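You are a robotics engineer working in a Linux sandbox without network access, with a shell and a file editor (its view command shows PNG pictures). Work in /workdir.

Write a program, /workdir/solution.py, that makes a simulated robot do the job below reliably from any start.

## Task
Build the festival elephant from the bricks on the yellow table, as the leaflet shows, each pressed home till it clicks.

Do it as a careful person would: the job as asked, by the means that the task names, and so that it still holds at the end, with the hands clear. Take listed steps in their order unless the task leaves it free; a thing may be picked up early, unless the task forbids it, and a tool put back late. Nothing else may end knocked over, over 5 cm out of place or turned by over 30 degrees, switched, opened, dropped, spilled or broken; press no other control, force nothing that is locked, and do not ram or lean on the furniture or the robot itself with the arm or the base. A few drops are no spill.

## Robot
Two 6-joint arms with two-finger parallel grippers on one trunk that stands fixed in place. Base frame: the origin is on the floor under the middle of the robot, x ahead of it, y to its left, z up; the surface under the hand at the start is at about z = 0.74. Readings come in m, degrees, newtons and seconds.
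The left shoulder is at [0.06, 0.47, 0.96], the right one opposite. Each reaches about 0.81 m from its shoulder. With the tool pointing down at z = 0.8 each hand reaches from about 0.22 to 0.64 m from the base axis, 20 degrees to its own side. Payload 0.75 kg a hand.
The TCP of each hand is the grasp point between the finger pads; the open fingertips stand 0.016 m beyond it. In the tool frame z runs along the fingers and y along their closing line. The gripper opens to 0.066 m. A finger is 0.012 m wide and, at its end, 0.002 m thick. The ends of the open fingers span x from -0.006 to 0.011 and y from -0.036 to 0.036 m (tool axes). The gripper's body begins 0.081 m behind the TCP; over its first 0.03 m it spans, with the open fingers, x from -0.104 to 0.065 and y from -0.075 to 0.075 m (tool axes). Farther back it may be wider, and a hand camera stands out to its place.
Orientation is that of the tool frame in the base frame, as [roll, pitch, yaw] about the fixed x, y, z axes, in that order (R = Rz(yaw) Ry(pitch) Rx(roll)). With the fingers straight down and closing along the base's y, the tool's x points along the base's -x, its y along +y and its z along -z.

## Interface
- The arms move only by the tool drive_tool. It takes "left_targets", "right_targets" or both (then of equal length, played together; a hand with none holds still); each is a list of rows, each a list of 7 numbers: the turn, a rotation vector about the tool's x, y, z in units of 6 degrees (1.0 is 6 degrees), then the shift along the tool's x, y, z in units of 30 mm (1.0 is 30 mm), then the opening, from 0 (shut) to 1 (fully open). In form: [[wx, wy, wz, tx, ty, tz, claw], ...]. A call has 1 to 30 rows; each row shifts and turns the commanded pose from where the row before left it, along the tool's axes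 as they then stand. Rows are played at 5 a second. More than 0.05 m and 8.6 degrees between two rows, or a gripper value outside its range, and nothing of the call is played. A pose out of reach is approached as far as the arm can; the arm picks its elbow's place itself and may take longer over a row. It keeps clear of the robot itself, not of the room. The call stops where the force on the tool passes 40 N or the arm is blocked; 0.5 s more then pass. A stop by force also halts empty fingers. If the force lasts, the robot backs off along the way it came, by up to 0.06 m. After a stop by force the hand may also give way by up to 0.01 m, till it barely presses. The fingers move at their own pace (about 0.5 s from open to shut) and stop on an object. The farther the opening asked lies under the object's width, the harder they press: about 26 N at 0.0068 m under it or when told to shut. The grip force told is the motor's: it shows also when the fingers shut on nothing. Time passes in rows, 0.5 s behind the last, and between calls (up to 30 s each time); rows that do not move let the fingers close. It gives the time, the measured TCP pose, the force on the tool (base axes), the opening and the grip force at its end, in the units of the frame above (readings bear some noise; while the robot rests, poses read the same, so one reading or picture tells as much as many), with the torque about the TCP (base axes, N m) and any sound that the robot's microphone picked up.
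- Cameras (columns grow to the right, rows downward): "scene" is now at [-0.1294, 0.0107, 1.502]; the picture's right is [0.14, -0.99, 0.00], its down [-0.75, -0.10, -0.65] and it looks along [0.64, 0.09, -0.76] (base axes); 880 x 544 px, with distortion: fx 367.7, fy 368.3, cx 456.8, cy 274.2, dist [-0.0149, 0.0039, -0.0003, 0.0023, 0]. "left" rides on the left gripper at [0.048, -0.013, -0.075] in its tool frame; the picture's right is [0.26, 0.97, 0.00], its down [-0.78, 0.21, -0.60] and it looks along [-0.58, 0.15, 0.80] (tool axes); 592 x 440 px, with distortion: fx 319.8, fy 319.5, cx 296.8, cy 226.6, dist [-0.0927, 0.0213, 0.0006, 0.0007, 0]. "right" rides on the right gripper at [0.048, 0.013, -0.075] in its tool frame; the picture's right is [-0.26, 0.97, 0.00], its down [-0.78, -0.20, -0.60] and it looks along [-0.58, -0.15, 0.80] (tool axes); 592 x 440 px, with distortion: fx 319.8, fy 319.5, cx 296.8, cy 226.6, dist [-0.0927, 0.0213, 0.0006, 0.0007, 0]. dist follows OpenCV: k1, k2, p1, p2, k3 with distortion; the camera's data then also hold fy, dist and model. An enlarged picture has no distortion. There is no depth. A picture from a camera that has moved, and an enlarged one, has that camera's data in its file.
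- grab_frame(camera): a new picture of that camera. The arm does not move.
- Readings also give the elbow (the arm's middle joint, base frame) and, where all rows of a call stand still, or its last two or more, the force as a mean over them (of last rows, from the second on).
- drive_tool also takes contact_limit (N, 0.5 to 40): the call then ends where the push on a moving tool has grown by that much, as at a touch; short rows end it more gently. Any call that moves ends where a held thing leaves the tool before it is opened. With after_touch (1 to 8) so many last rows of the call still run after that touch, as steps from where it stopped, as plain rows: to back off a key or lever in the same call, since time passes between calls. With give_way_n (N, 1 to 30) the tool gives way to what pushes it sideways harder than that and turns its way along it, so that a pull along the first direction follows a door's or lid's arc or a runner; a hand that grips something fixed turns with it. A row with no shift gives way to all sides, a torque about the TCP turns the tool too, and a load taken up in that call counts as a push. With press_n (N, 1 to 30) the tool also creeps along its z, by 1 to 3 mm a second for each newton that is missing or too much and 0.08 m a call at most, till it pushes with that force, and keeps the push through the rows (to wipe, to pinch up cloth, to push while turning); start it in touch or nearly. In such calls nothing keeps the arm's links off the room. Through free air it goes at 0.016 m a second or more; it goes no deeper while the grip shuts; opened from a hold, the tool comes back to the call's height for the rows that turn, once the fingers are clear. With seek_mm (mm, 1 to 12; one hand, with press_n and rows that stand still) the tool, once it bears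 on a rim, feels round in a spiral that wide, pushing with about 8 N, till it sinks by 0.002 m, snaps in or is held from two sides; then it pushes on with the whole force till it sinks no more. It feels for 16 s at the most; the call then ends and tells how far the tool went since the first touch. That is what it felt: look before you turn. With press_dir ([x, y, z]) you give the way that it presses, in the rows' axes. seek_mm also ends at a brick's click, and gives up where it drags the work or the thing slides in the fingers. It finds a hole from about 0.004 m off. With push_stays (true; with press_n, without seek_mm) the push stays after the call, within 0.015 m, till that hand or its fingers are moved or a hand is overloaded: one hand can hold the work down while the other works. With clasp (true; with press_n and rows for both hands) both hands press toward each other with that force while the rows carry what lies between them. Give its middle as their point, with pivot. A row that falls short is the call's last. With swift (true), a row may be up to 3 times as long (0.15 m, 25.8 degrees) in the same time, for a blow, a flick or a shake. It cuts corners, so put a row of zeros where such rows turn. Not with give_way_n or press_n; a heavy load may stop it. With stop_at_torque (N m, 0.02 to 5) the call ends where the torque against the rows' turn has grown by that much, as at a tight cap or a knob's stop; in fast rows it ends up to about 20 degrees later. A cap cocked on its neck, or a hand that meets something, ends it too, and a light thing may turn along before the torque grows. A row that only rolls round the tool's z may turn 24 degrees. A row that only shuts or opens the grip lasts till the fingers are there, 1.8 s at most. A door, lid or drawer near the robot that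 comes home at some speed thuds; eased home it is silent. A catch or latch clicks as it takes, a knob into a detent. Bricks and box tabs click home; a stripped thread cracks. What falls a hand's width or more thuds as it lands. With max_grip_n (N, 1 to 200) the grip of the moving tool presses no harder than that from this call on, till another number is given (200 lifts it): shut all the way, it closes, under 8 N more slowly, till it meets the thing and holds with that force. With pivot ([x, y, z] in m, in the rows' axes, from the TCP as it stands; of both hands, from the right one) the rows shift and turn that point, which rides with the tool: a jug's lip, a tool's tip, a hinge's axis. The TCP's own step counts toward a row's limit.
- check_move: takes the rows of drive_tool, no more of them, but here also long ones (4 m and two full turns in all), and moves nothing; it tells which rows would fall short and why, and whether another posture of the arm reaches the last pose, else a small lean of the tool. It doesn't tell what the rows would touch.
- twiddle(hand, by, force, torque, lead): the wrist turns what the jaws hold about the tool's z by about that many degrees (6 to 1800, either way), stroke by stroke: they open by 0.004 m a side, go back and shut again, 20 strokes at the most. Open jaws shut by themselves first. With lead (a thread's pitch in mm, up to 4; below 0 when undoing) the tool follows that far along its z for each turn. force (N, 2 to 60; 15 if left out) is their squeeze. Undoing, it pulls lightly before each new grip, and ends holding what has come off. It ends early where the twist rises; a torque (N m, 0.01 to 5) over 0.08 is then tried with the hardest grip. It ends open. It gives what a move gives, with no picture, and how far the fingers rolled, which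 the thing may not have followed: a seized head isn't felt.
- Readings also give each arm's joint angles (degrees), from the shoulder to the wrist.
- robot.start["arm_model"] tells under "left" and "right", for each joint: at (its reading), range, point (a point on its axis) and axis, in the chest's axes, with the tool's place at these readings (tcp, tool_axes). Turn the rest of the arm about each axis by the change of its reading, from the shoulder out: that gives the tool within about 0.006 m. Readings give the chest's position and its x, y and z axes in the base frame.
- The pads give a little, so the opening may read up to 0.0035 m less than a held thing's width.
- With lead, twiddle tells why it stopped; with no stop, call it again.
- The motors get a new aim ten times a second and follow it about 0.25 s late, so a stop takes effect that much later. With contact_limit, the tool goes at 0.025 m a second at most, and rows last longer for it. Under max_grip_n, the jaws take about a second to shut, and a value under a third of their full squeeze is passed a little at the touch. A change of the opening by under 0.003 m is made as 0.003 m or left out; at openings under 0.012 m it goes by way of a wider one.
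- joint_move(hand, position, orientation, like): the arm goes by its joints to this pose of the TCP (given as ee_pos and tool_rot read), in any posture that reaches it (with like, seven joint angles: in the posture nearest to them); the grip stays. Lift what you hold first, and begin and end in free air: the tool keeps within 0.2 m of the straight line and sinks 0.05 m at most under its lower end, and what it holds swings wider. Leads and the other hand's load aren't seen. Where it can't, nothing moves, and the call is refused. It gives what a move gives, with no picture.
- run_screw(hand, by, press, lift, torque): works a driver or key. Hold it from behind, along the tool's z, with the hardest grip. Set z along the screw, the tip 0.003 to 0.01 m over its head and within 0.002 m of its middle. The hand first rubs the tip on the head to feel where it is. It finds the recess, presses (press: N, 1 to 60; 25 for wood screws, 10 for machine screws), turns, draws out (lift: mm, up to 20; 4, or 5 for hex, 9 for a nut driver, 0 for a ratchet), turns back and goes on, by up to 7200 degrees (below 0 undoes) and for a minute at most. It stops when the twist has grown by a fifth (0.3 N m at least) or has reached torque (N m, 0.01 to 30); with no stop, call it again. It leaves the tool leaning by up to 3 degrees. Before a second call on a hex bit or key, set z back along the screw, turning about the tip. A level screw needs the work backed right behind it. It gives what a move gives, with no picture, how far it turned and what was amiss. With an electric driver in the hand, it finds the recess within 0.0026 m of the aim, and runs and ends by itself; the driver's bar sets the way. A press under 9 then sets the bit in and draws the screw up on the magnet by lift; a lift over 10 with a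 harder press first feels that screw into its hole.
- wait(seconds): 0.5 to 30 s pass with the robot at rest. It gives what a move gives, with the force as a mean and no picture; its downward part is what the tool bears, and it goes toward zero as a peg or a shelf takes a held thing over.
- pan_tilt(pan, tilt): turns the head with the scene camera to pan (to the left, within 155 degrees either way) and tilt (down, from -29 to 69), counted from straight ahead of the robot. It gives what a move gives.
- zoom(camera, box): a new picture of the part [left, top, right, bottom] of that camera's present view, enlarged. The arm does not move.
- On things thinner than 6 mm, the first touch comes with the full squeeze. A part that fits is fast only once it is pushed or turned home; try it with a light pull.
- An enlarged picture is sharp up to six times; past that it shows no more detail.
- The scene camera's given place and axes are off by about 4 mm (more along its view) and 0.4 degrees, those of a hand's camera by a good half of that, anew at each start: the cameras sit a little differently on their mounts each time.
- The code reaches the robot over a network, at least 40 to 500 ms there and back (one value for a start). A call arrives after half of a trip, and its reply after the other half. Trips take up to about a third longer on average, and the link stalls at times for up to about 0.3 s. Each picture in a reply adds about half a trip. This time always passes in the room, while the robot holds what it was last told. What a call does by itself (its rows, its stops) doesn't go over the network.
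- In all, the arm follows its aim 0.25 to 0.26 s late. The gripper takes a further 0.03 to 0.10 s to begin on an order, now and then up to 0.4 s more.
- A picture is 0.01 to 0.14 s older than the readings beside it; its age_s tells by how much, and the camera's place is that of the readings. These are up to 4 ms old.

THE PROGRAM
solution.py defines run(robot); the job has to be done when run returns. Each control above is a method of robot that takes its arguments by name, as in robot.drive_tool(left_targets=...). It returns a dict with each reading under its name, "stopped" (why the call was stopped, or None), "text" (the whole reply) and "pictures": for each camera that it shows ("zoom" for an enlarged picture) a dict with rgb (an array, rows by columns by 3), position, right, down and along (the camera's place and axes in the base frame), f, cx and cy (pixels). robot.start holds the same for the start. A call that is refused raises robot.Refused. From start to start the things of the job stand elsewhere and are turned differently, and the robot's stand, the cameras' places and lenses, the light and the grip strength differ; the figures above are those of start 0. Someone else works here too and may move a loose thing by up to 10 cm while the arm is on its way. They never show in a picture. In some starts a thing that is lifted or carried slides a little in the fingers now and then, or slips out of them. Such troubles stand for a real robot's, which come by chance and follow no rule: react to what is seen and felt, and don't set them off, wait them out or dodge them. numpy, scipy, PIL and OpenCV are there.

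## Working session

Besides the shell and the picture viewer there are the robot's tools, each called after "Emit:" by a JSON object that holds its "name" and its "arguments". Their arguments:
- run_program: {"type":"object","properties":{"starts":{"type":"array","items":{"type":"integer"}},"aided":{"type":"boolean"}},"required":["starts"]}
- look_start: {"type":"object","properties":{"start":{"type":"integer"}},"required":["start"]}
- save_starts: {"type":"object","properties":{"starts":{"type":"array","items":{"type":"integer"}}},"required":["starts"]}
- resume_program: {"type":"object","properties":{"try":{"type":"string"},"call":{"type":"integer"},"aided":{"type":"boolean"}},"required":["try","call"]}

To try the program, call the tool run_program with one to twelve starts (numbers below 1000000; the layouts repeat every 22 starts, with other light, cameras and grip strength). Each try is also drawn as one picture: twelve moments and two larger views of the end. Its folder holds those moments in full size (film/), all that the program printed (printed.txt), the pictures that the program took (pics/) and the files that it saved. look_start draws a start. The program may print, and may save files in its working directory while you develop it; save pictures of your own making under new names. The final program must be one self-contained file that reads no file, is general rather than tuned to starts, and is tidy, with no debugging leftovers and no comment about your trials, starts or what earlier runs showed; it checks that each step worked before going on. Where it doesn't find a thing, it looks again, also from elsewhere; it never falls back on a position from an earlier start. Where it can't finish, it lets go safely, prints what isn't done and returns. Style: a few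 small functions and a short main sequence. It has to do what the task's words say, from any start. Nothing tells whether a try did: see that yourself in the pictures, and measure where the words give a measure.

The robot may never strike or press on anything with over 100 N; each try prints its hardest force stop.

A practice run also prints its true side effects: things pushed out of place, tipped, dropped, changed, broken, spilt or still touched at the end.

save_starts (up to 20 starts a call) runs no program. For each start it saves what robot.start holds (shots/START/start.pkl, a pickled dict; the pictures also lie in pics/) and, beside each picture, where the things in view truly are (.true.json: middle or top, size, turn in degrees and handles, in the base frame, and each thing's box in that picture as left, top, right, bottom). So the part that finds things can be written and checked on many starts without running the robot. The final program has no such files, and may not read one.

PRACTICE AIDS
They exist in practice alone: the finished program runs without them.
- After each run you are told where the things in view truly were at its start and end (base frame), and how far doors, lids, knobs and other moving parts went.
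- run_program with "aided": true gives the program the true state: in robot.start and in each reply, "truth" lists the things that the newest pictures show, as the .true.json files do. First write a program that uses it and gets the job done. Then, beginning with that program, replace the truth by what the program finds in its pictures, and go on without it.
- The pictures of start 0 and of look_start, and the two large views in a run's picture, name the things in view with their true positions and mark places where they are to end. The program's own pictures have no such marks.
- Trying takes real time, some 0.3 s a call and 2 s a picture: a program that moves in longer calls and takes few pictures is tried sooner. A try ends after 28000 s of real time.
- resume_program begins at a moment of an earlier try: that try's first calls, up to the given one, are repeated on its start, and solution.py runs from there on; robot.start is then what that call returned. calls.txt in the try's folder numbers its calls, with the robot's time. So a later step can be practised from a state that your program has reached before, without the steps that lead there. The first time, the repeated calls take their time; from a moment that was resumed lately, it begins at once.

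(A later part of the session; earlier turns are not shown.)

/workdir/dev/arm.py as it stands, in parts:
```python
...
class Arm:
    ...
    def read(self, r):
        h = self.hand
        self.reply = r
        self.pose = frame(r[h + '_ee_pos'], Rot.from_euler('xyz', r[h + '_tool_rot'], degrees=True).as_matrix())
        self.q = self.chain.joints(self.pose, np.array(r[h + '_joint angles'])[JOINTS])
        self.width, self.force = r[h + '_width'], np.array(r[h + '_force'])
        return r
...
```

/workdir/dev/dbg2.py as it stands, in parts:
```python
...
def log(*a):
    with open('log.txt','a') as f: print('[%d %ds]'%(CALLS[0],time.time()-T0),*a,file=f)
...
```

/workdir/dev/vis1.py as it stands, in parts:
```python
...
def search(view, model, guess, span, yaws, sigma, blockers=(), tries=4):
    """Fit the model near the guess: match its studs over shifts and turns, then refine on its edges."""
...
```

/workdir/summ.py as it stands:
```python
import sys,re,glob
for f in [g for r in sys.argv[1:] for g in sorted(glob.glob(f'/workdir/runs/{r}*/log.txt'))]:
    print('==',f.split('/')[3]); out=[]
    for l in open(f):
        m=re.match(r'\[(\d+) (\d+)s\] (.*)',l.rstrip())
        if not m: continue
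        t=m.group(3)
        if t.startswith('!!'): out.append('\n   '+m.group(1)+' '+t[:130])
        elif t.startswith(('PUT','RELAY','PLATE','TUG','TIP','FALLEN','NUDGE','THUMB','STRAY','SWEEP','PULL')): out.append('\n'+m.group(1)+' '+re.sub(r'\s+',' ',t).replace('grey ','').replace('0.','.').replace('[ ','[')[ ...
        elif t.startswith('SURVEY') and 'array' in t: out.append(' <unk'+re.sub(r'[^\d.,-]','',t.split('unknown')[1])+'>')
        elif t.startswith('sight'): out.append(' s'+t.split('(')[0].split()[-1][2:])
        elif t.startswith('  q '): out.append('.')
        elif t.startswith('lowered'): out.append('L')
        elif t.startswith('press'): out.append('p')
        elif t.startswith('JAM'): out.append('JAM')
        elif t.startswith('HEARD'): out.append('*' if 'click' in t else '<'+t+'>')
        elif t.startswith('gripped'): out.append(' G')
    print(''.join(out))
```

```bash
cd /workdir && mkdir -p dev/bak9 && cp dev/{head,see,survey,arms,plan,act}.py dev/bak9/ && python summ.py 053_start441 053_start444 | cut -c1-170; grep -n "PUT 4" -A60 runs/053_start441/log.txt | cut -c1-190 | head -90
```

```text
== 053_start441
 s91
14 PUT 0 2x2 right [.39 -.093]: s84 s83 s82 G......Lp......Lp..Lp......Lp.....Lp*p s9
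123 PUT 1 2x2 right [.399 -.175]: s86 s86 s84 G.....Lp*p
163 RELAY 2x6 [.407 .198] roll 0 left t0 [.314 .02 ]: s85 s85 s86 G s89
191 PUT 2 2x6 right [.315 .021]: s88 s87 s85 G.......Lp.p....Lp.pp*p
257 RELAY slope [.424 .011] roll 0 right t-10 [.394 -.028]: s83 s8 s79 G s86
286 PUT 3 slope right [.395 -.025]: s74 s78 s76 G.......Lp.*p s85
337 PUT 4 1x2 right [.481 -.097]: s81 s01
   342 !! the grey 1x2 is not where it was seen
356 RELAY 1x2 [.51 -.014] roll 0 right t-20 [.442 -.076]: s82 s78 s78 G s85
385 PUT 4 1x2 right [.447 -.076]: s82 s81 s79 G...Lppppp
411 THUMB 1x2:
   412 !! the grey 1x2 is not on its seat
428 SWEEP right [.544 -.267] [('1x2', array([.495, -.21 , .766]))]:
430 PUT 4 1x2 right [.495 -.21 ]: s81 s82 s83 G.
   442 !! the grey 1x2 has slid too far in the fingers
458 SWEEP right [.504 -.284] [('1x2', array([.494, -.212, .769]))]:
460 PUT 4 1x2 right [.494 -.212]: s8 s76 s74 G.Lpppppp
480 THUMB 1x2:
   481 !! the grey 1x2 is not on its seat
497 SWEEP right [.524 -.299] [('1x2', array([.497, -.215, .768]))]:
499 PUT 4 1x2 right [.497 -.215]: s68 s71 s65 G
   512 !! the grey 1x2 cannot be made out in the fingers <unk0.548,-0.237>
528 SWEEP right [.527 -.288] [('1x2', array([.495, -.216, .768]))]:
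530 PUT 4 1x2 right [.495 -.216]: s71 s73 s64 G
   543 !! the grey 1x2 cannot be made out in the fingers <unk0.547,-0.237>
559 SWEEP right [.543 -.298] [('1x2', array([.494, -.215, .767]))]:
561 PUT 4 1x2 right [.494 -.215]: s72 s64 s71 s67 G.Lpppp
583 THUMB 1x2:
   584 !! the grey 1x2 is not on its seat <unk0.55,-0.237>
600 SWEEP right [.534 -.298] [('1x2', array([.497, -.216, .769]))]:
602 PUT 4 1x2 right [.497 -.216]: s72 s64 s69 G.Lppp
620 THUMB 1x2:
   621 !! the grey 1x2 is not on its seat <unk0.552,-0.237>
637 SWEEP right [.544 -.296] [('1x2', array([.499, -.215, .767]))]:
639 PUT 4 1x2 right [.499 -.215]: s72 s73 s66 G
   652 !! the grey 1x2 cannot be made out in the fingers <unk0.552,-0.236>
668 SWEEP right [.507 -.269] [('1x2', array([.498, -.215, .765]))]:
670 PUT 4 1x2 right [.498 -.215]: s73 s67 s77 G.Lppp
688 THUMB 1x2:
   689 !! the grey 1x2 is not on its seat <unk0.551,-0.237>
705 SWEEP right [.504 -.274] [('1x2', array([.499, -.215, .767]))]:
707 PUT 4 1x2 right [.499 -.215]: s69 s73 s56 G
   720 !! the grey 1x2 cannot be made out in the fingers
736 SWEEP right [.549 -.267] []:
740 SWEEP left [.219 .085] []:
743 SWEEP right [.226 -.027] []:
746 SWEEP left [.233 .321] []:
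749 SWEEP right [.24 -.308] []:
752 SWEEP right [.546 -.21 ] []:
755 SWEEP left [.288 .043] []:
758 SWEEP right [.273 .004] []:
761 SWEEP left [.274 .243] []:
764 SWEEP right [.265 -.257] []:
   765 !! the grey 1x2 is not to be seen
776 SWEEP right [.54 -.263] []:
780 SWEEP left [.206 .076] []:
783 SWEEP right [.239 -.032] []:
786 SWEEP left [.239 .368] []:
789 SWEEP right [.23 -.297] []:
792 SWEEP right [.556 -.228] []:
795 SWEEP left [.291 .026] []:
798 SWEEP right [.276 -.054] []:
801 SWEEP left [.277 .244] []:
804 SWEEP right [.265 -.215] []:
   805 !! the grey 1x2 is not to be seen
816 SWEEP right [.543 -.261] []:
820 SWEEP left [.223 .023] []:
823 SWEEP right [.223 -.034] []:
826 SWEEP left [.233 .37 ] []:
829 SWEEP right [.207 -.339] []:
832 SWEEP right [.554 -.229] []:
835 SWEEP left [.289 .002] []:
838 SWEEP right [.295 -.015] []:
841 SWEEP left [.296 .217] []:
844 SWEEP right [.273 -.276] []:
   845 !! the grey 1x2 is not to be seen
== 053_start444
 s85
14 PUT 0 2x2 left [.593 .406]: s81 s79 s78 G.....Lp.p*p
56 TUG 2x2 [.644 -.058] right t-40 yaw 180 True [-.072 -.108]: s79
78 RELAY 2x2 [.571 -.159] roll 0 right t-10 [.346 .004]: s85 s85 s79 G s83
106 PUT 1 2x2 left [.344 .003]: s81 s04
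   110 !! the grey 2x2 is not where it was seen
124 RELAY 2x2 [.353 -.047] roll 0 right t0 [.346 .004]: s85 s83 s81 G s83
152 PUT 1 2x2 left [.345 .002]: s81 s8 s79 G.....Lp.p*p
194 RELAY 2x6 [.61 .106] roll 0 left t-37 [.33 .1 ]: s78 s76 s71 G s82
223 PUT 2 2x6 left [.331 .098]: s86 s85 s84 G......Lp.p.p.*p s77
275 PUT 3 slope left [.554 .325]: s79 s79 s79 G...Lp.p*p s76
314 PUT 4 1x2 left [.32 .416]: s73 s73 s75 s73
   326 !! the left hand was stopped: stopped (left hand): the force on the tool passed its limit at 50 N (the readings are from after the s76
342 PUT 4 1x2 left [.315 .415]: s73 s72 s75
   351 !! the left hand was stopped: stopped (left hand): the force on the tool passed its limit at 43 N (the readings are from after the s76
367 PUT 4 1x2 left [.311 .416]: s78 s78 s73 G.....Lp..Lp*p
416 RELAY red 2x4 [.516 -.08 ] roll 0 right t-10 [.33 .004]: s89 s88 s83 G s73
445 PUT 5 red 2x4 left [.329 .003]: s86 s84 s84 G...Lppp*p
481 RELAY 2x4 [.428 .012] roll 0 left t-10 [.394 .036]: s82 s8 s8 G s73
510 PUT 6 2x4 left [.396 .035]: s81 s79 s79 G.....Lp.p.......Lpppppppppp
573 THUMB 2x4:
   574 !! the grey 2x4 is not on its seat <unk0.435,0.344>
589 SWEEP left [.411 .295] [('2x4', array([.378, .308, .787]))]:
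591 PUT 6 2x4 left [.378 .308]: s86 s84 s82 s81 G.Lpppppp
614 THUMB 2x4:p*p s76
636 PUT 7 pink 2x4 left [.487 .125]: s86 s84 s81 G...Lp*p s73
672 PUT 8 slope left [.513 .185]: s75 s75 s76 G...Lpp*p s72
709 PUT 9 blue 2x2 left [.543 .253]: s87 s86 s83 G....Lp....Lpp*p
763 SWEEP left [.412 .295] []:
767 SWEEP left [.22 .06] [('orange round', array([.213, -.002, .74 ]))]:
768 RELAY orange round [.213 -.002] roll 0 left t-20 [.298 .004]: s76 s76 s75 G s72
797 PUT 10 orange round left [.297 .004]: s83 s82 s79 s79 s8 G....Lpp*p
145:[337 578s] PUT 4 grey 1x2 right [ 0.481 -0.097]
146-[340 582s] sight grey 1x2 0.81 (-2.7 3.1 -0.9 | 0.5 -0.0 0.0)
147-[342 585s] sight grey 1x2 0.01 (7.7 7.9 0.3 | 1.2 -6.5 1.0)
148-[342 585s] !! the grey 1x2 is not where it was seen 
149-[356 606s] SURVEY 4 plate q 0.84 [ 0.494 -0.265] 7 [] unknown []
150-[356 607s] RELAY grey 1x2 [ 0.51  -0.014] roll 0 right t-20 [ 0.442 -0.076]
151-[359 612s] sight grey 1x2 0.82 (-2.8 3.8 -0.5 | 0.8 -0.4 0.6)
152-[361 615s] sight grey 1x2 0.78 (-1.5 -0.1 0.3 | 0.0 0.1 0.2)
153-[361 615s] off (3.1 -1.8 -27.3 | 0.2 0.7 0.1)
154-[363 617s] sight grey 1x2 0.78 (-0.3 -0.4 0.1 | -0.1 -0.2 -0.2)
155-[363 617s] off (2.3 -1.0 1.4 | 0.1 0.5 -0.1)
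156-[364 618s] gripped 0.0306 (-3.3 1.8 0.1 | 0.5 -0.5 0.5)
157-[368 626s] laid (-1.3 -0.2 -0.3 | -0.1 -0.2 -0.0) [-1.7 -1.7  7.4]
158-[383 649s] SURVEY 4 plate q 0.84 [ 0.494 -0.265] 7 [] unknown []
159-[385 657s] sight green plate 0.85 (1.7 -3.1 -1.1 | -0.2 0.5 -0.1)
160-[385 657s]   bias [ 2.1  0.7  0.6 -7.7  1.1  0.7] [10.5  9.5  7.1]
161:[385 657s] PUT 4 grey 1x2 right [ 0.447 -0.076]
162-[388 661s] sight grey 1x2 0.82 (-2.2 0.7 -0.2 | 0.2 0.2 0.1)
163-[390 663s] sight grey 1x2 0.81 (-0.6 -0.1 0.1 | 0.3 -0.2 -0.1)
164-[390 663s] off (0.4 -0.7 -30.1 | -0.2 0.7 0.1)
165-[392 665s] sight grey 1x2 0.79 (-0.5 0.2 0.2 | 0.2 -0.1 -0.1)
166-[392 665s] off (0.3 -0.8 0.3 | -0.1 0.5 0.2)
167-[393 666s] gripped 0.0304 (-2.9 0.6 0.1 | 0.6 -0.1 -0.1)
168-[395 675s] first (3.5 -2.7 -0.1 | -0.3 0.4 -0.1)
169-[395 675s]   q 0.76 0.85 (1.6 5.5 47.8 | -0.6 0.9 -0.1) H (0.9 0.1 -0.1 | -0.7 0.2 -0.2) F [ 3.2  1.7 -0.7]
170-[397 679s]   q 0.67 0.85 (-0.6 0.1 15.8 | 0.7 0.1 -0.1) H (0.9 0.1 -0.1 | -0.7 0.2 -0.2) F [-2.4 -1.4  1.9]
171-[400 682s]   q 0.69 0.84 (-0.4 -0.2 6.2 | 0.1 0.2 -0.2) H (0.9 0.1 -0.1 | -0.7 0.2 -0.2) F [ 0.5  0.4 -0.1]
172-[401 683s] lowered
173-[402 685s] press 7 [ 1.1 -1.2 15.4] 4.4
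174-[403 686s] press 13 [ 1.4 -1.2 20.9] 4.0
175-[404 687s] press 19 [-1.1 -0.5 22.6] 3.8
176-[405 689s] press 25 [ 1.4  0.  25.5] 1.6
177-[406 691s] press 31 [ 2.6  1.  33.4] 1.1
178-[411 697s] THUMB grey 1x2
179-[412 698s] seat 0.22 (-4.0 0.8 3.3 | 1.4 -2.6 1.3)
180-[412 698s] !! the grey 1x2 is not on its seat 
181-[426 721s] SURVEY 4 plate q 0.78 [ 0.494 -0.265] 6 [] unknown []
182-[428 732s]    stray grey 1x2 0.57 (-33.9 -8.2 50.1 | -9.0 -8.2 89.6)
183-[428 733s]    stray grey 1x2 0.55 (-18.1 -4.4 49.2 | -6.1 -23.3 90.8)
184-[428 734s]    stray grey 1x2 0.6 (-19.9 -8.2 46.4 | -11.9 -11.4 89.5)
185-[428 742s]    stray grey 1x2 0.53 (45.5 -6.5 31.5 | -9.3 23.5 164.4)
186-[428 742s]    stray grey 1x2 0.71 (55.4 0.8 26.3 | 34.3 1.4 -175.3)
187-[428 743s] SWEEP right [ 0.544 -0.267] [('grey 1x2', array([ 0.495, -0.21 ,  0.766]))]
188:[430 750s] PUT 4 grey 1x2 right [ 0.495 -0.21 ]
189-[432 752s] sight grey 1x2 0.81 (2.7 -4.5 -0.1 | -1.6 -0.1 -0.7)
190-[434 754s] sight grey 1x2 0.82 (-0.5 0.2 0.1 | -0.2 -0.1 0.1)
191-[434 754s] off (1.4 0.5 -30.5 | -0.6 0.2 0.3)
192-[436 757s] sight grey 1x2 0.83 (0.2 0.5 0.1 | 0.6 -0.0 0.2)
193-[436 757s] off (0.2 0.9 -0.7 | -0.4 0.4 -0.2)
194-[437 759s] gripped 0.0306 (2.1 -2.6 0.0 | -1.0 -0.2 -0.2)
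195-[438 764s] first (0.4 -1.8 -1.5 | -0.5 0.5 0.2)
196-[438 764s]   q 0.64 0.87 (-5.7 -0.3 -0.3 | -1.2 28.2 1.0) H (-5.6 -0.5 -5.6 | -0.6 7.0 -0.2) F [-2.8 -0.7  0.3]
197-[442 769s] !! the grey 1x2 has slid too far in the fingers 
198-[456 786s] SURVEY 4 plate q 0.77 [ 0.493 -0.265] 6 [] unknown []
199-[458 795s]    stray grey 1x2 0.57 (48.3 -2.8 23.3 | -5.0 -2.0 -3.1)
200-[458 808s]    stray grey 1x2 0.54 (43.9 -9.0 29.5 | 4.2 35.9 167.4)
201-[458 810s]    stray grey 1x2 0.79 (53.2 0.7 28.6 | 28.5 1.7 -176.9)
202-[458 811s]    stray grey 1x2 0.56 (62.8 -3.2 31.7 | -7.8 -43.2 -0.3)
203-[458 811s] SWEEP right [ 0.504 -0.284] [('grey 1x2', array([ 0.494, -0.212,  0.769]))]
204:[460 817s] PUT 4 grey 1x2 right [ 0.494 -0.212]
205-[462 820s] sight grey 1x2 0.8 (5.0 2.0 -0.6 | 2.5 -1.2 -0.7)
206-[464 822s] sight grey 1x2 0.76 (-0.6 0.3 -0.1 | -0.0 -0.2 0.0)
207-[464 822s]   bias [ 2.1  0.3  0.5 -7.7  1.7  0.7] [10.9  9.9  3.8]
208-[464 822s] off (-2.2 0.5 -32.2 | 0.2 -0.3 -0.0)
209-[466 824s] sight grey 1x2 0.74 (-0.4 0.3 0.3 | 0.2 -0.2 0.1)
210-[466 824s] off (0.1 0.1 -0.5 | 0.2 -0.3 0.2)
211-[467 826s] gripped 0.0304 (3.5 2.5 -0.4 | 2.5 -1.6 -0.7)
212-[468 834s] first (4.5 1.3 0.2 | -0.1 0.3 -0.9)
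213-[468 834s]   q 0.71 0.71 (1.4 -0.0 1.8 | 0.1 21.6 1.0) H (0.5 0.2 -1.0 | -0.4 0.8 -0.3) F [-3.  -0.6  1.4]
214-[469 840s] lowered
215-[470 842s] press 7 [ 1.2 -0.6 11.3] 2.8
216-[471 843s] press 13 [ 2.   0.5 18.9] 2.8
217-[472 845s] press 19 [ 2.2  1.8 22.8] 2.5
218-[473 846s] press 25 [ 3.7  2.1 25.4] 1.7
219-[474 848s] press 31 [ 6.4  3.9 25.6] 0.8
220-[475 849s] press 37 [ 7.2  3.6 29.4] -1.5
221-[480 855s] THUMB grey 1x2
222-[481 856s] seat 0.26 (5.4 1.1 1.3 | 2.6 -2.0 0.7)
223-[481 856s] !! the grey 1x2 is not on its seat 
224-[495 883s] SURVEY 4 plate q 0.76 [ 0.495 -0.265] 6 [] unknown []
225-[497 902s]    stray grey 1x2 0.53 (-35.8 -5.0 54.7 | -24.9 -25.1 90.8)
226-[497 904s]    stray grey 1x2 0.53 (-4.6 -5.2 52.2 | -33.2 -33.5 90.1)
227-[497 906s]    stray grey 1x2 0.66 (46.3 1.1 26.3 | 3.8 -30.0 0.8)
228-[497 908s]    stray grey 1x2 0.74 (49.4 -0.4 28.0 | -0.2 -39.6 0.1)
229-[497 908s] SWEEP right [ 0.524 -0.299] [('grey 1x2', array([ 0.497, -0.215,  0.768]))]
230:[499 917s] PUT 4 grey 1x2 right [ 0.497 -0.215]
231-[502 921s] sight grey 1x2 0.68 (0.2 -2.5 -3.2 | -1.6 1.8 0.2)
232-[504 926s] sight grey 1x2 0.71 (-1.7 -1.2 -2.0 | -5.7 0.3 1.1)
233-[504 926s] off (5.1 -0.7 -32.8 | 0.3 -5.4 0.4)
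234-[506 932s] sight grey 1x2 0.65 (0.9 1.1 0.7 | 0.9 -0.7 -0.6)
```

```bash
cd /workdir && cat dev/t70.py dev/t71.py; cat runs/056_start441/printed.txt
```

```text
import glob,re,collections,sys
import numpy as np
D=collections.defaultdict(list); pulls=[]
for f in sorted(g for r in sys.argv[1:] for g in glob.glob('/workdir/runs/%s*/log.txt'%r)):
    L=open(f).read().split('\n'); step=None
    for i,l in enumerate(L):
        m=re.search(r'\] PUT (\d+)',l)
        if m: step=int(m.group(1))
        if 'HEARD click' in l:
            m=re.search(r'press (\d+) \[(.*)\] (\S+)',L[i+1])
            if m: D[step].append((float(m.group(3))-1.5,float(m.group(2).split()[2])))
            else: pulls.append((f.split('/')[3],step,'click then '+L[i+1][:40]))
        if 'PULL' in l or 'THUMB' in l: pulls.append((f.split('/')[3],step,l[:60]))
for s in sorted(D,key=lambda s:-1 if s is None else s): print(s,' '.join('%.1f/%d'%x for x in sorted(D[s])))
for p in pulls: print(p)
import glob,re,collections,sys
import numpy as np
D=collections.defaultdict(list); pulls=[]
for f in sorted(g for r in sys.argv[1:] for g in glob.glob('/workdir/runs/%s*/log.txt'%r)):
    L=open(f).read().split('\n'); step=None
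    for i,l in enumerate(L):
        m=re.search(r'\] PUT (\d+)',l)
        if m: step=int(m.group(1))
        if 'HEARD click' in l:
            m=re.search(r'press (\d+) \[(.*?)\]',L[i+1])
            if m: D[step].append((float(m.group(2).split()[2]),int(m.group(1))))
        if 'PULL' in l or 'THUMB' in l: pulls.append((f.split('/')[3],step,l[:40],[x.split('] ',1)[1][:32] for x in L[i-3:i+9] if 'press' in x or 'HEARD' in x][-9:]))
for s in sorted(D,key=lambda s:-1 if s is None else s): print(s,len(D[s]),' '.join('%d/%d'%x for x in sorted(D[s])[-14:]))
for p in pulls: print(p)
lowered 0.69 0.68 (-0.4 0.9 4.0 | 0.2 -0.7 -0.2) tool [-1.1  0.4 29.1] [-1.7 -1.5  6.1]
7 0.7 0.67 (-0.3 0.9 3.9 | -0.3 -0.7 -0.2) tool [-1.1  0.5 28.9] [-0.5  1.  14.8]
13 0.68 0.67 (-0.3 1.2 3.7 | -0.1 -1.0 0.0) tool [-1.2  0.6 28.6] [ 2.7  2.5 19.2]
19 0.69 0.65 (-0.3 1.1 3.6 | -0.8 -2.5 -0.1) tool [-1.5  0.8 28. ] [ 1.3  1.2 21.1]
25 0.76 0.66 (-0.3 1.1 3.5 | -1.0 -7.8 -0.2) tool [-2.5  0.9 26.5] [ 3.3  2.4 24.1]
31 0.76 0.67 (-0.4 0.9 3.7 | -0.9 -8.8 -0.4) tool [-2.9  0.7 26.4] [ 4.   1.9 27.6]
end 0.76 0.66 (-1.5 -0.2 3.0 | -1.0 -8.6 -0.3) tool [-3.9 -0.4 25.7] [-0.8 -0.5  0.8]
```

```bash
cd /workdir && cat > dev/t80.py <<'E'
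import glob,re,collections,sys
import numpy as np
rows=[]
for f in sorted(g for r in sys.argv[1:] for g in glob.glob('/workdir/runs/%s*/log.txt'%r)):
    L=open(f).read().split('\n'); step=None; i=0
    while i<len(L):
        l=L[i]
        m=re.search(r'\] PUT (\d+)',l)
        if m: step=int(m.group(1))
        if l.endswith('lowered'):
            seq=[]; j=i+1; click=False; prev='press'
            hov=re.search(r'\((.*?)\)',L[i-1]).group(1) if '  q ' in L[i-1] else ''
            while j<len(L):
                t=L[j].split('] ',1)[-1]
                if t.startswith('press'):
                    m=re.search(r'press (\d+) \[(.*)\] (\S+)',t); seq.append('p%d/%.1f'%(float(m.group(2).split()[2]),float(m.group(3))-1.5)); prev='press'
                elif t.startswith('HEARD'): seq.append('*'); click=True
                elif t.startswith('  q') and prev=='press': seq.append('('+re.search(r'\((.*?)\)',t).group(1)+')'); prev='q'
                else: break
                j+=1
            rows.append((step,click,f.split('/')[3][4:],hov,' '.join(seq)))
        i+=1
for r in sorted(rows,key=lambda r:(r[1],r[0] if r[0] is not None else -1)):
    if '(' in r[4] or not r[1]: print(r[0],r[2][5:],r[4])
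print(len(rows),sum(r[1] for r in rows))
E
python dev/t80.py 053 | cut -c1-170
```

```text
0 441 p14/4.4 (0.2 1.1 4.5 | 0.3 -0.5 -0.0)
0 441 p15/4.5 (-0.3 0.9 4.5 | 0.1 -0.4 -0.2)
0 441 p16/4.1 (1.1 -0.5 4.4 | -0.0 -0.0 0.0)
0 441 p14/4.2 (0.4 0.9 4.2 | 0.1 -0.1 -0.2)
0 445 p14/4.2 (0.8 0.5 4.5 | -0.5 0.1 0.1)
0 447 p13/3.9 (-0.5 0.8 4.2 | -0.5 0.2 0.1)
0 447 p17/4.4 (-1.5 -0.0 4.2 | -0.5 -0.1 0.5)
0 450 p16/4.3 (0.7 -0.0 4.7 | 0.0 -0.1 0.0) p19/4.3 (0.6 -0.0 4.7 | -0.0 0.3 0.1)
0 451 p18/4.4 (-1.6 0.3 4.3 | -0.7 0.2 -0.1)
1 446 p12/4.5 (-0.5 0.7 4.5 | -0.7 0.3 -0.1)
2 441 p15/4.2 (0.2 0.6 4.5 | 0.0 0.1 -0.1) p18/4.1 (0.2 0.6 4.3 | 0.0 0.1 -0.1)
2 442 p15/4.0 (0.5 1.1 4.4 | -0.4 0.1 -0.6)
3 446 p12/5.3 (-1.5 -0.1 4.6 | -0.0 -0.1 0.4)
3 447 p15/5.0 (-0.2 0.9 4.8 | -0.1 0.4 0.1)
3 447 p16/5.0 (0.3 0.9 4.8 | -0.0 0.4 0.4)
4 441 p15/2.9 p20/2.5 p22/2.3 p25/0.1 p33/-0.4
4 441 p11/1.3 p18/1.3 p22/1.0 p25/0.2 p25/-0.7 p29/-3.0
4 441 p10/-0.7 p15/-0.8 p22/-1.0 p24/-1.5
4 441 p11/-2.0 p19/-2.5 p23/-2.8
4 441 p9/-1.4 p16/-2.0 p22/-2.4
4 442 p14/3.6 (0.2 0.7 3.8 | 0.0 -0.3 -0.1) p17/3.6 (0.2 0.7 3.9 | 0.0 -0.3 -0.1)
4 442 p16/3.3 (0.4 1.2 3.9 | 0.2 -0.0 -0.3)
4 443 p10/4.1 (-0.6 1.0 4.2 | -0.1 0.3 0.3)
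4 444 p16/3.5 (-0.1 -1.0 4.1 | 0.2 -0.1 0.1)
4 445 p14/5.2 (-0.3 0.2 5.2 | 0.6 2.7 -0.3) p21/5.0 (-0.4 0.1 5.1 | 1.0 3.0 -0.2)
4 446 p15/4.8 (0.9 0.6 4.3 | 0.5 0.4 0.2)
4 446 p16/4.7 (1.7 -0.6 4.8 | 0.5 -0.5 -0.4)
4 447 p16/4.2 (0.2 0.6 4.1 | -0.1 0.5 0.1) p19/4.1 (0.1 0.6 4.1 | -0.1 0.5 0.1)
5 449 p14/4.0 (-0.2 -1.1 4.2 | -0.4 -0.1 -0.1)
6 444 p16/4.3 (-0.2 -0.5 4.6 | -0.2 0.1 -0.0) p18/4.2 (-0.1 -0.5 4.5 | -0.2 0.2 -0.1)
6 444 p0/-3.3 p0/-7.4 p0/-11.8 p1/-15.2 p2/-18.2 p10/-19.4 p14/-20.7 p18/-20.9 p21/-21.8 p26/-21.9
6 444 p8/1.5 p18/1.4 p20/1.3 p26/0.6 p28/0.1 p30/-0.1
6 450 p13/4.7 (0.6 0.1 4.5 | -0.3 0.5 -0.1) p20/4.7 (0.6 0.1 4.5 | -0.3 0.5 -0.0)
8 448 p9/4.5 (-0.4 1.7 4.2 | 0.6 0.5 0.1)
9 444 p16/3.5 (-0.9 -1.3 3.7 | -0.4 -0.3 -0.1)
9 449 p13/3.8 (0.6 -0.9 4.1 | -0.1 -0.3 0.3)
0 444 p11/3.0 (-0.1 0.1 3.1 | -0.1 0.0 0.3) p10/0.4 * p19/0.0
0 446 p11/3.4 (-0.1 0.0 2.7 | -0.0 0.5 0.0) * p11/1.5
0 450 p11/3.5 (-0.1 0.1 3.4 | 0.3 -0.1 -0.1) p13/0.9 * p19/0.6
1 444 p10/3.4 (-0.2 0.1 3.7 | -0.2 -0.1 -0.0) p10/1.5 * p14/0.5
1 446 p11/3.4 (-0.1 -0.0 3.0 | -0.2 0.5 -0.2) * p13/1.0
1 447 p11/3.1 (0.1 -0.1 2.8 | -0.2 -0.3 0.3) * p12/0.8
1 448 p10/3.1 (-0.1 -0.1 3.2 | 0.1 0.1 0.1) p13/0.7 * p23/0.3
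1 450 p10/3.5 (-0.0 0.1 3.3 | -0.2 0.0 -0.2) * p13/0.5
1 451 p12/3.7 (0.1 -0.2 3.0 | 0.3 0.1 -0.1) p11/1.7 p16/1.1 * p21/1.1
2 441 p12/4.3 (-0.5 0.4 4.4 | 0.3 -0.1 0.2) p16/2.8 p19/2.3 * p27/-0.1
2 443 p15/3.0 (0.2 0.1 3.3 | -0.1 0.0 -0.0) p17/2.9 (0.3 0.1 3.2 | -0.2 0.0 -0.0) p21/2.7 * p21/0.0
2 444 p12/3.2 (-0.4 -0.2 3.7 | 0.0 -0.0 -0.1) p18/2.9 (-0.4 -0.1 3.3 | 0.1 -0.1 -0.0) p19/2.8 (-0.4 -0.1 3.3 | 0.0 -0.1 -0.1) * p26/0.0
2 445 p13/3.1 (0.1 0.0 3.3 | 0.1 -0.1 0.1) p16/3.1 p19/2.8 * p21/0.1
2 446 p14/4.0 (-0.1 -0.0 3.4 | -0.3 -0.1 0.1) p19/3.2 (-0.1 -0.1 3.2 | -0.4 -0.1 0.1) * p17/0.9
2 447 p12/4.0 (0.3 0.0 3.6 | 0.1 0.2 -0.1) p18/3.6 (0.2 0.1 3.2 | 0.1 0.3 -0.0) * p18/0.6
2 448 p11/3.6 (-0.2 0.0 3.7 | -0.3 -0.2 -0.0) p16/3.4 (-0.2 0.1 3.5 | -0.4 -0.3 -0.0) p18/1.2 p22/1.1 * p25/0.4
2 449 p12/3.3 (-0.3 0.0 3.5 | 0.2 0.0 0.1) p17/3.3 (-0.3 0.0 3.2 | 0.2 0.0 0.1) * p19/0.4
2 450 p11/3.9 (-0.0 0.2 3.4 | 0.6 -0.0 -0.0) p17/3.6 (-0.0 0.3 3.1 | 0.4 -0.0 -0.0) p21/3.1 * p21/0.3
2 451 p17/4.4 (-0.5 -0.2 4.4 | -0.3 -0.1 0.0) p17/2.6 p18/0.9 * p21/0.6
3 440 p11/3.4 (-0.0 -0.2 3.2 | -0.2 -0.1 0.1) * p11/0.7
3 441 p10/3.4 (-0.0 0.2 3.1 | 0.1 -0.2 -0.1) * p15/0.6
3 444 p9/3.3 (0.2 0.1 3.4 | -0.1 -0.1 0.1) p11/1.0 * p15/0.5
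3 447 p11/3.8 (0.2 -0.0 3.3 | 0.0 0.1 0.1) * p11/1.1
3 448 p8/3.3 (0.1 -0.1 3.1 | 0.2 -0.1 0.5) p11/0.6 p16/0.5 p20/0.5 * p25/0.2
3 450 p9/3.6 (-0.2 0.2 3.4 | 0.0 -0.1 0.1) * p12/0.6
3 451 p9/3.0 (0.0 -0.0 2.8 | -0.2 0.5 0.1) p11/1.4 * p14/0.7
5 443 p9/3.1 (0.0 0.2 3.3 | 0.3 0.3 -0.1) p18/2.4 p19/2.1 * p21/-0.4
5 446 p10/3.8 (-0.1 -0.0 3.4 | 0.2 0.0 0.2) p16/3.5 (-0.1 -0.1 3.1 | 0.2 0.0 0.2) p17/0.8 * p21/0.7
5 447 p13/3.1 (0.2 0.2 2.8 | 0.2 -0.4 0.1) p17/2.9 * p19/0.3
5 448 p10/3.2 (-0.0 0.3 3.2 | 0.3 -0.1 -0.0) p19/2.8 p21/2.7 * p22/0.2
5 450 p13/3.2 (0.1 0.5 3.2 | -0.4 -0.1 0.0) p17/3.1 (0.0 0.5 3.0 | -0.4 -0.1 0.0) p21/0.6 p24/0.6 p26/0.5 * p30/0.1
5 451 p13/3.2 (-0.0 0.1 3.1 | -0.1 0.4 0.0) p17/2.9 p18/0.4 p26/0.3 * p28/0.0
6 446 p13/3.5 (-0.0 0.2 2.9 | 0.3 0.4 0.1) * p14/0.7
6 447 p10/3.5 (0.0 0.1 3.3 | -0.2 0.5 -0.0) p14/1.3 * p21/0.4
6 448 p13/3.3 (-0.2 0.0 3.0 | 0.1 0.2 0.1) p13/1.1 * p17/0.5
6 449 p12/3.1 (-0.1 -0.2 3.1 | -0.6 0.1 0.1) * p13/0.2
6 450 p11/3.3 (-0.3 0.3 3.3 | -0.1 -0.1 0.0) p13/0.9 p21/0.5 * p22/0.5
6 451 p10/3.3 (-0.0 -0.1 3.2 | -0.3 0.8 0.1) p14/3.2 p16/0.6 p19/0.6 p27/0.6 * p29/0.3
7 440 p10/3.0 (0.2 0.0 3.0 | 0.3 0.4 0.1) * p13/0.5
7 447 p11/3.5 (0.4 0.2 3.2 | 0.4 0.2 0.4) * p17/1.0
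7 448 p10/3.5 (0.4 0.0 3.1 | -0.2 0.3 -0.1) * p13/0.8
7 450 p10/3.4 (0.4 -0.2 3.3 | -0.1 0.1 -0.1) * p12/0.7
8 447 p9/3.4 (-0.1 -0.2 2.9 | -0.2 0.6 0.0) * p11/0.8
8 451 p9/3.2 (0.0 0.1 2.9 | -0.0 0.3 0.1) p11/0.3 * p18/0.1
160 124
```

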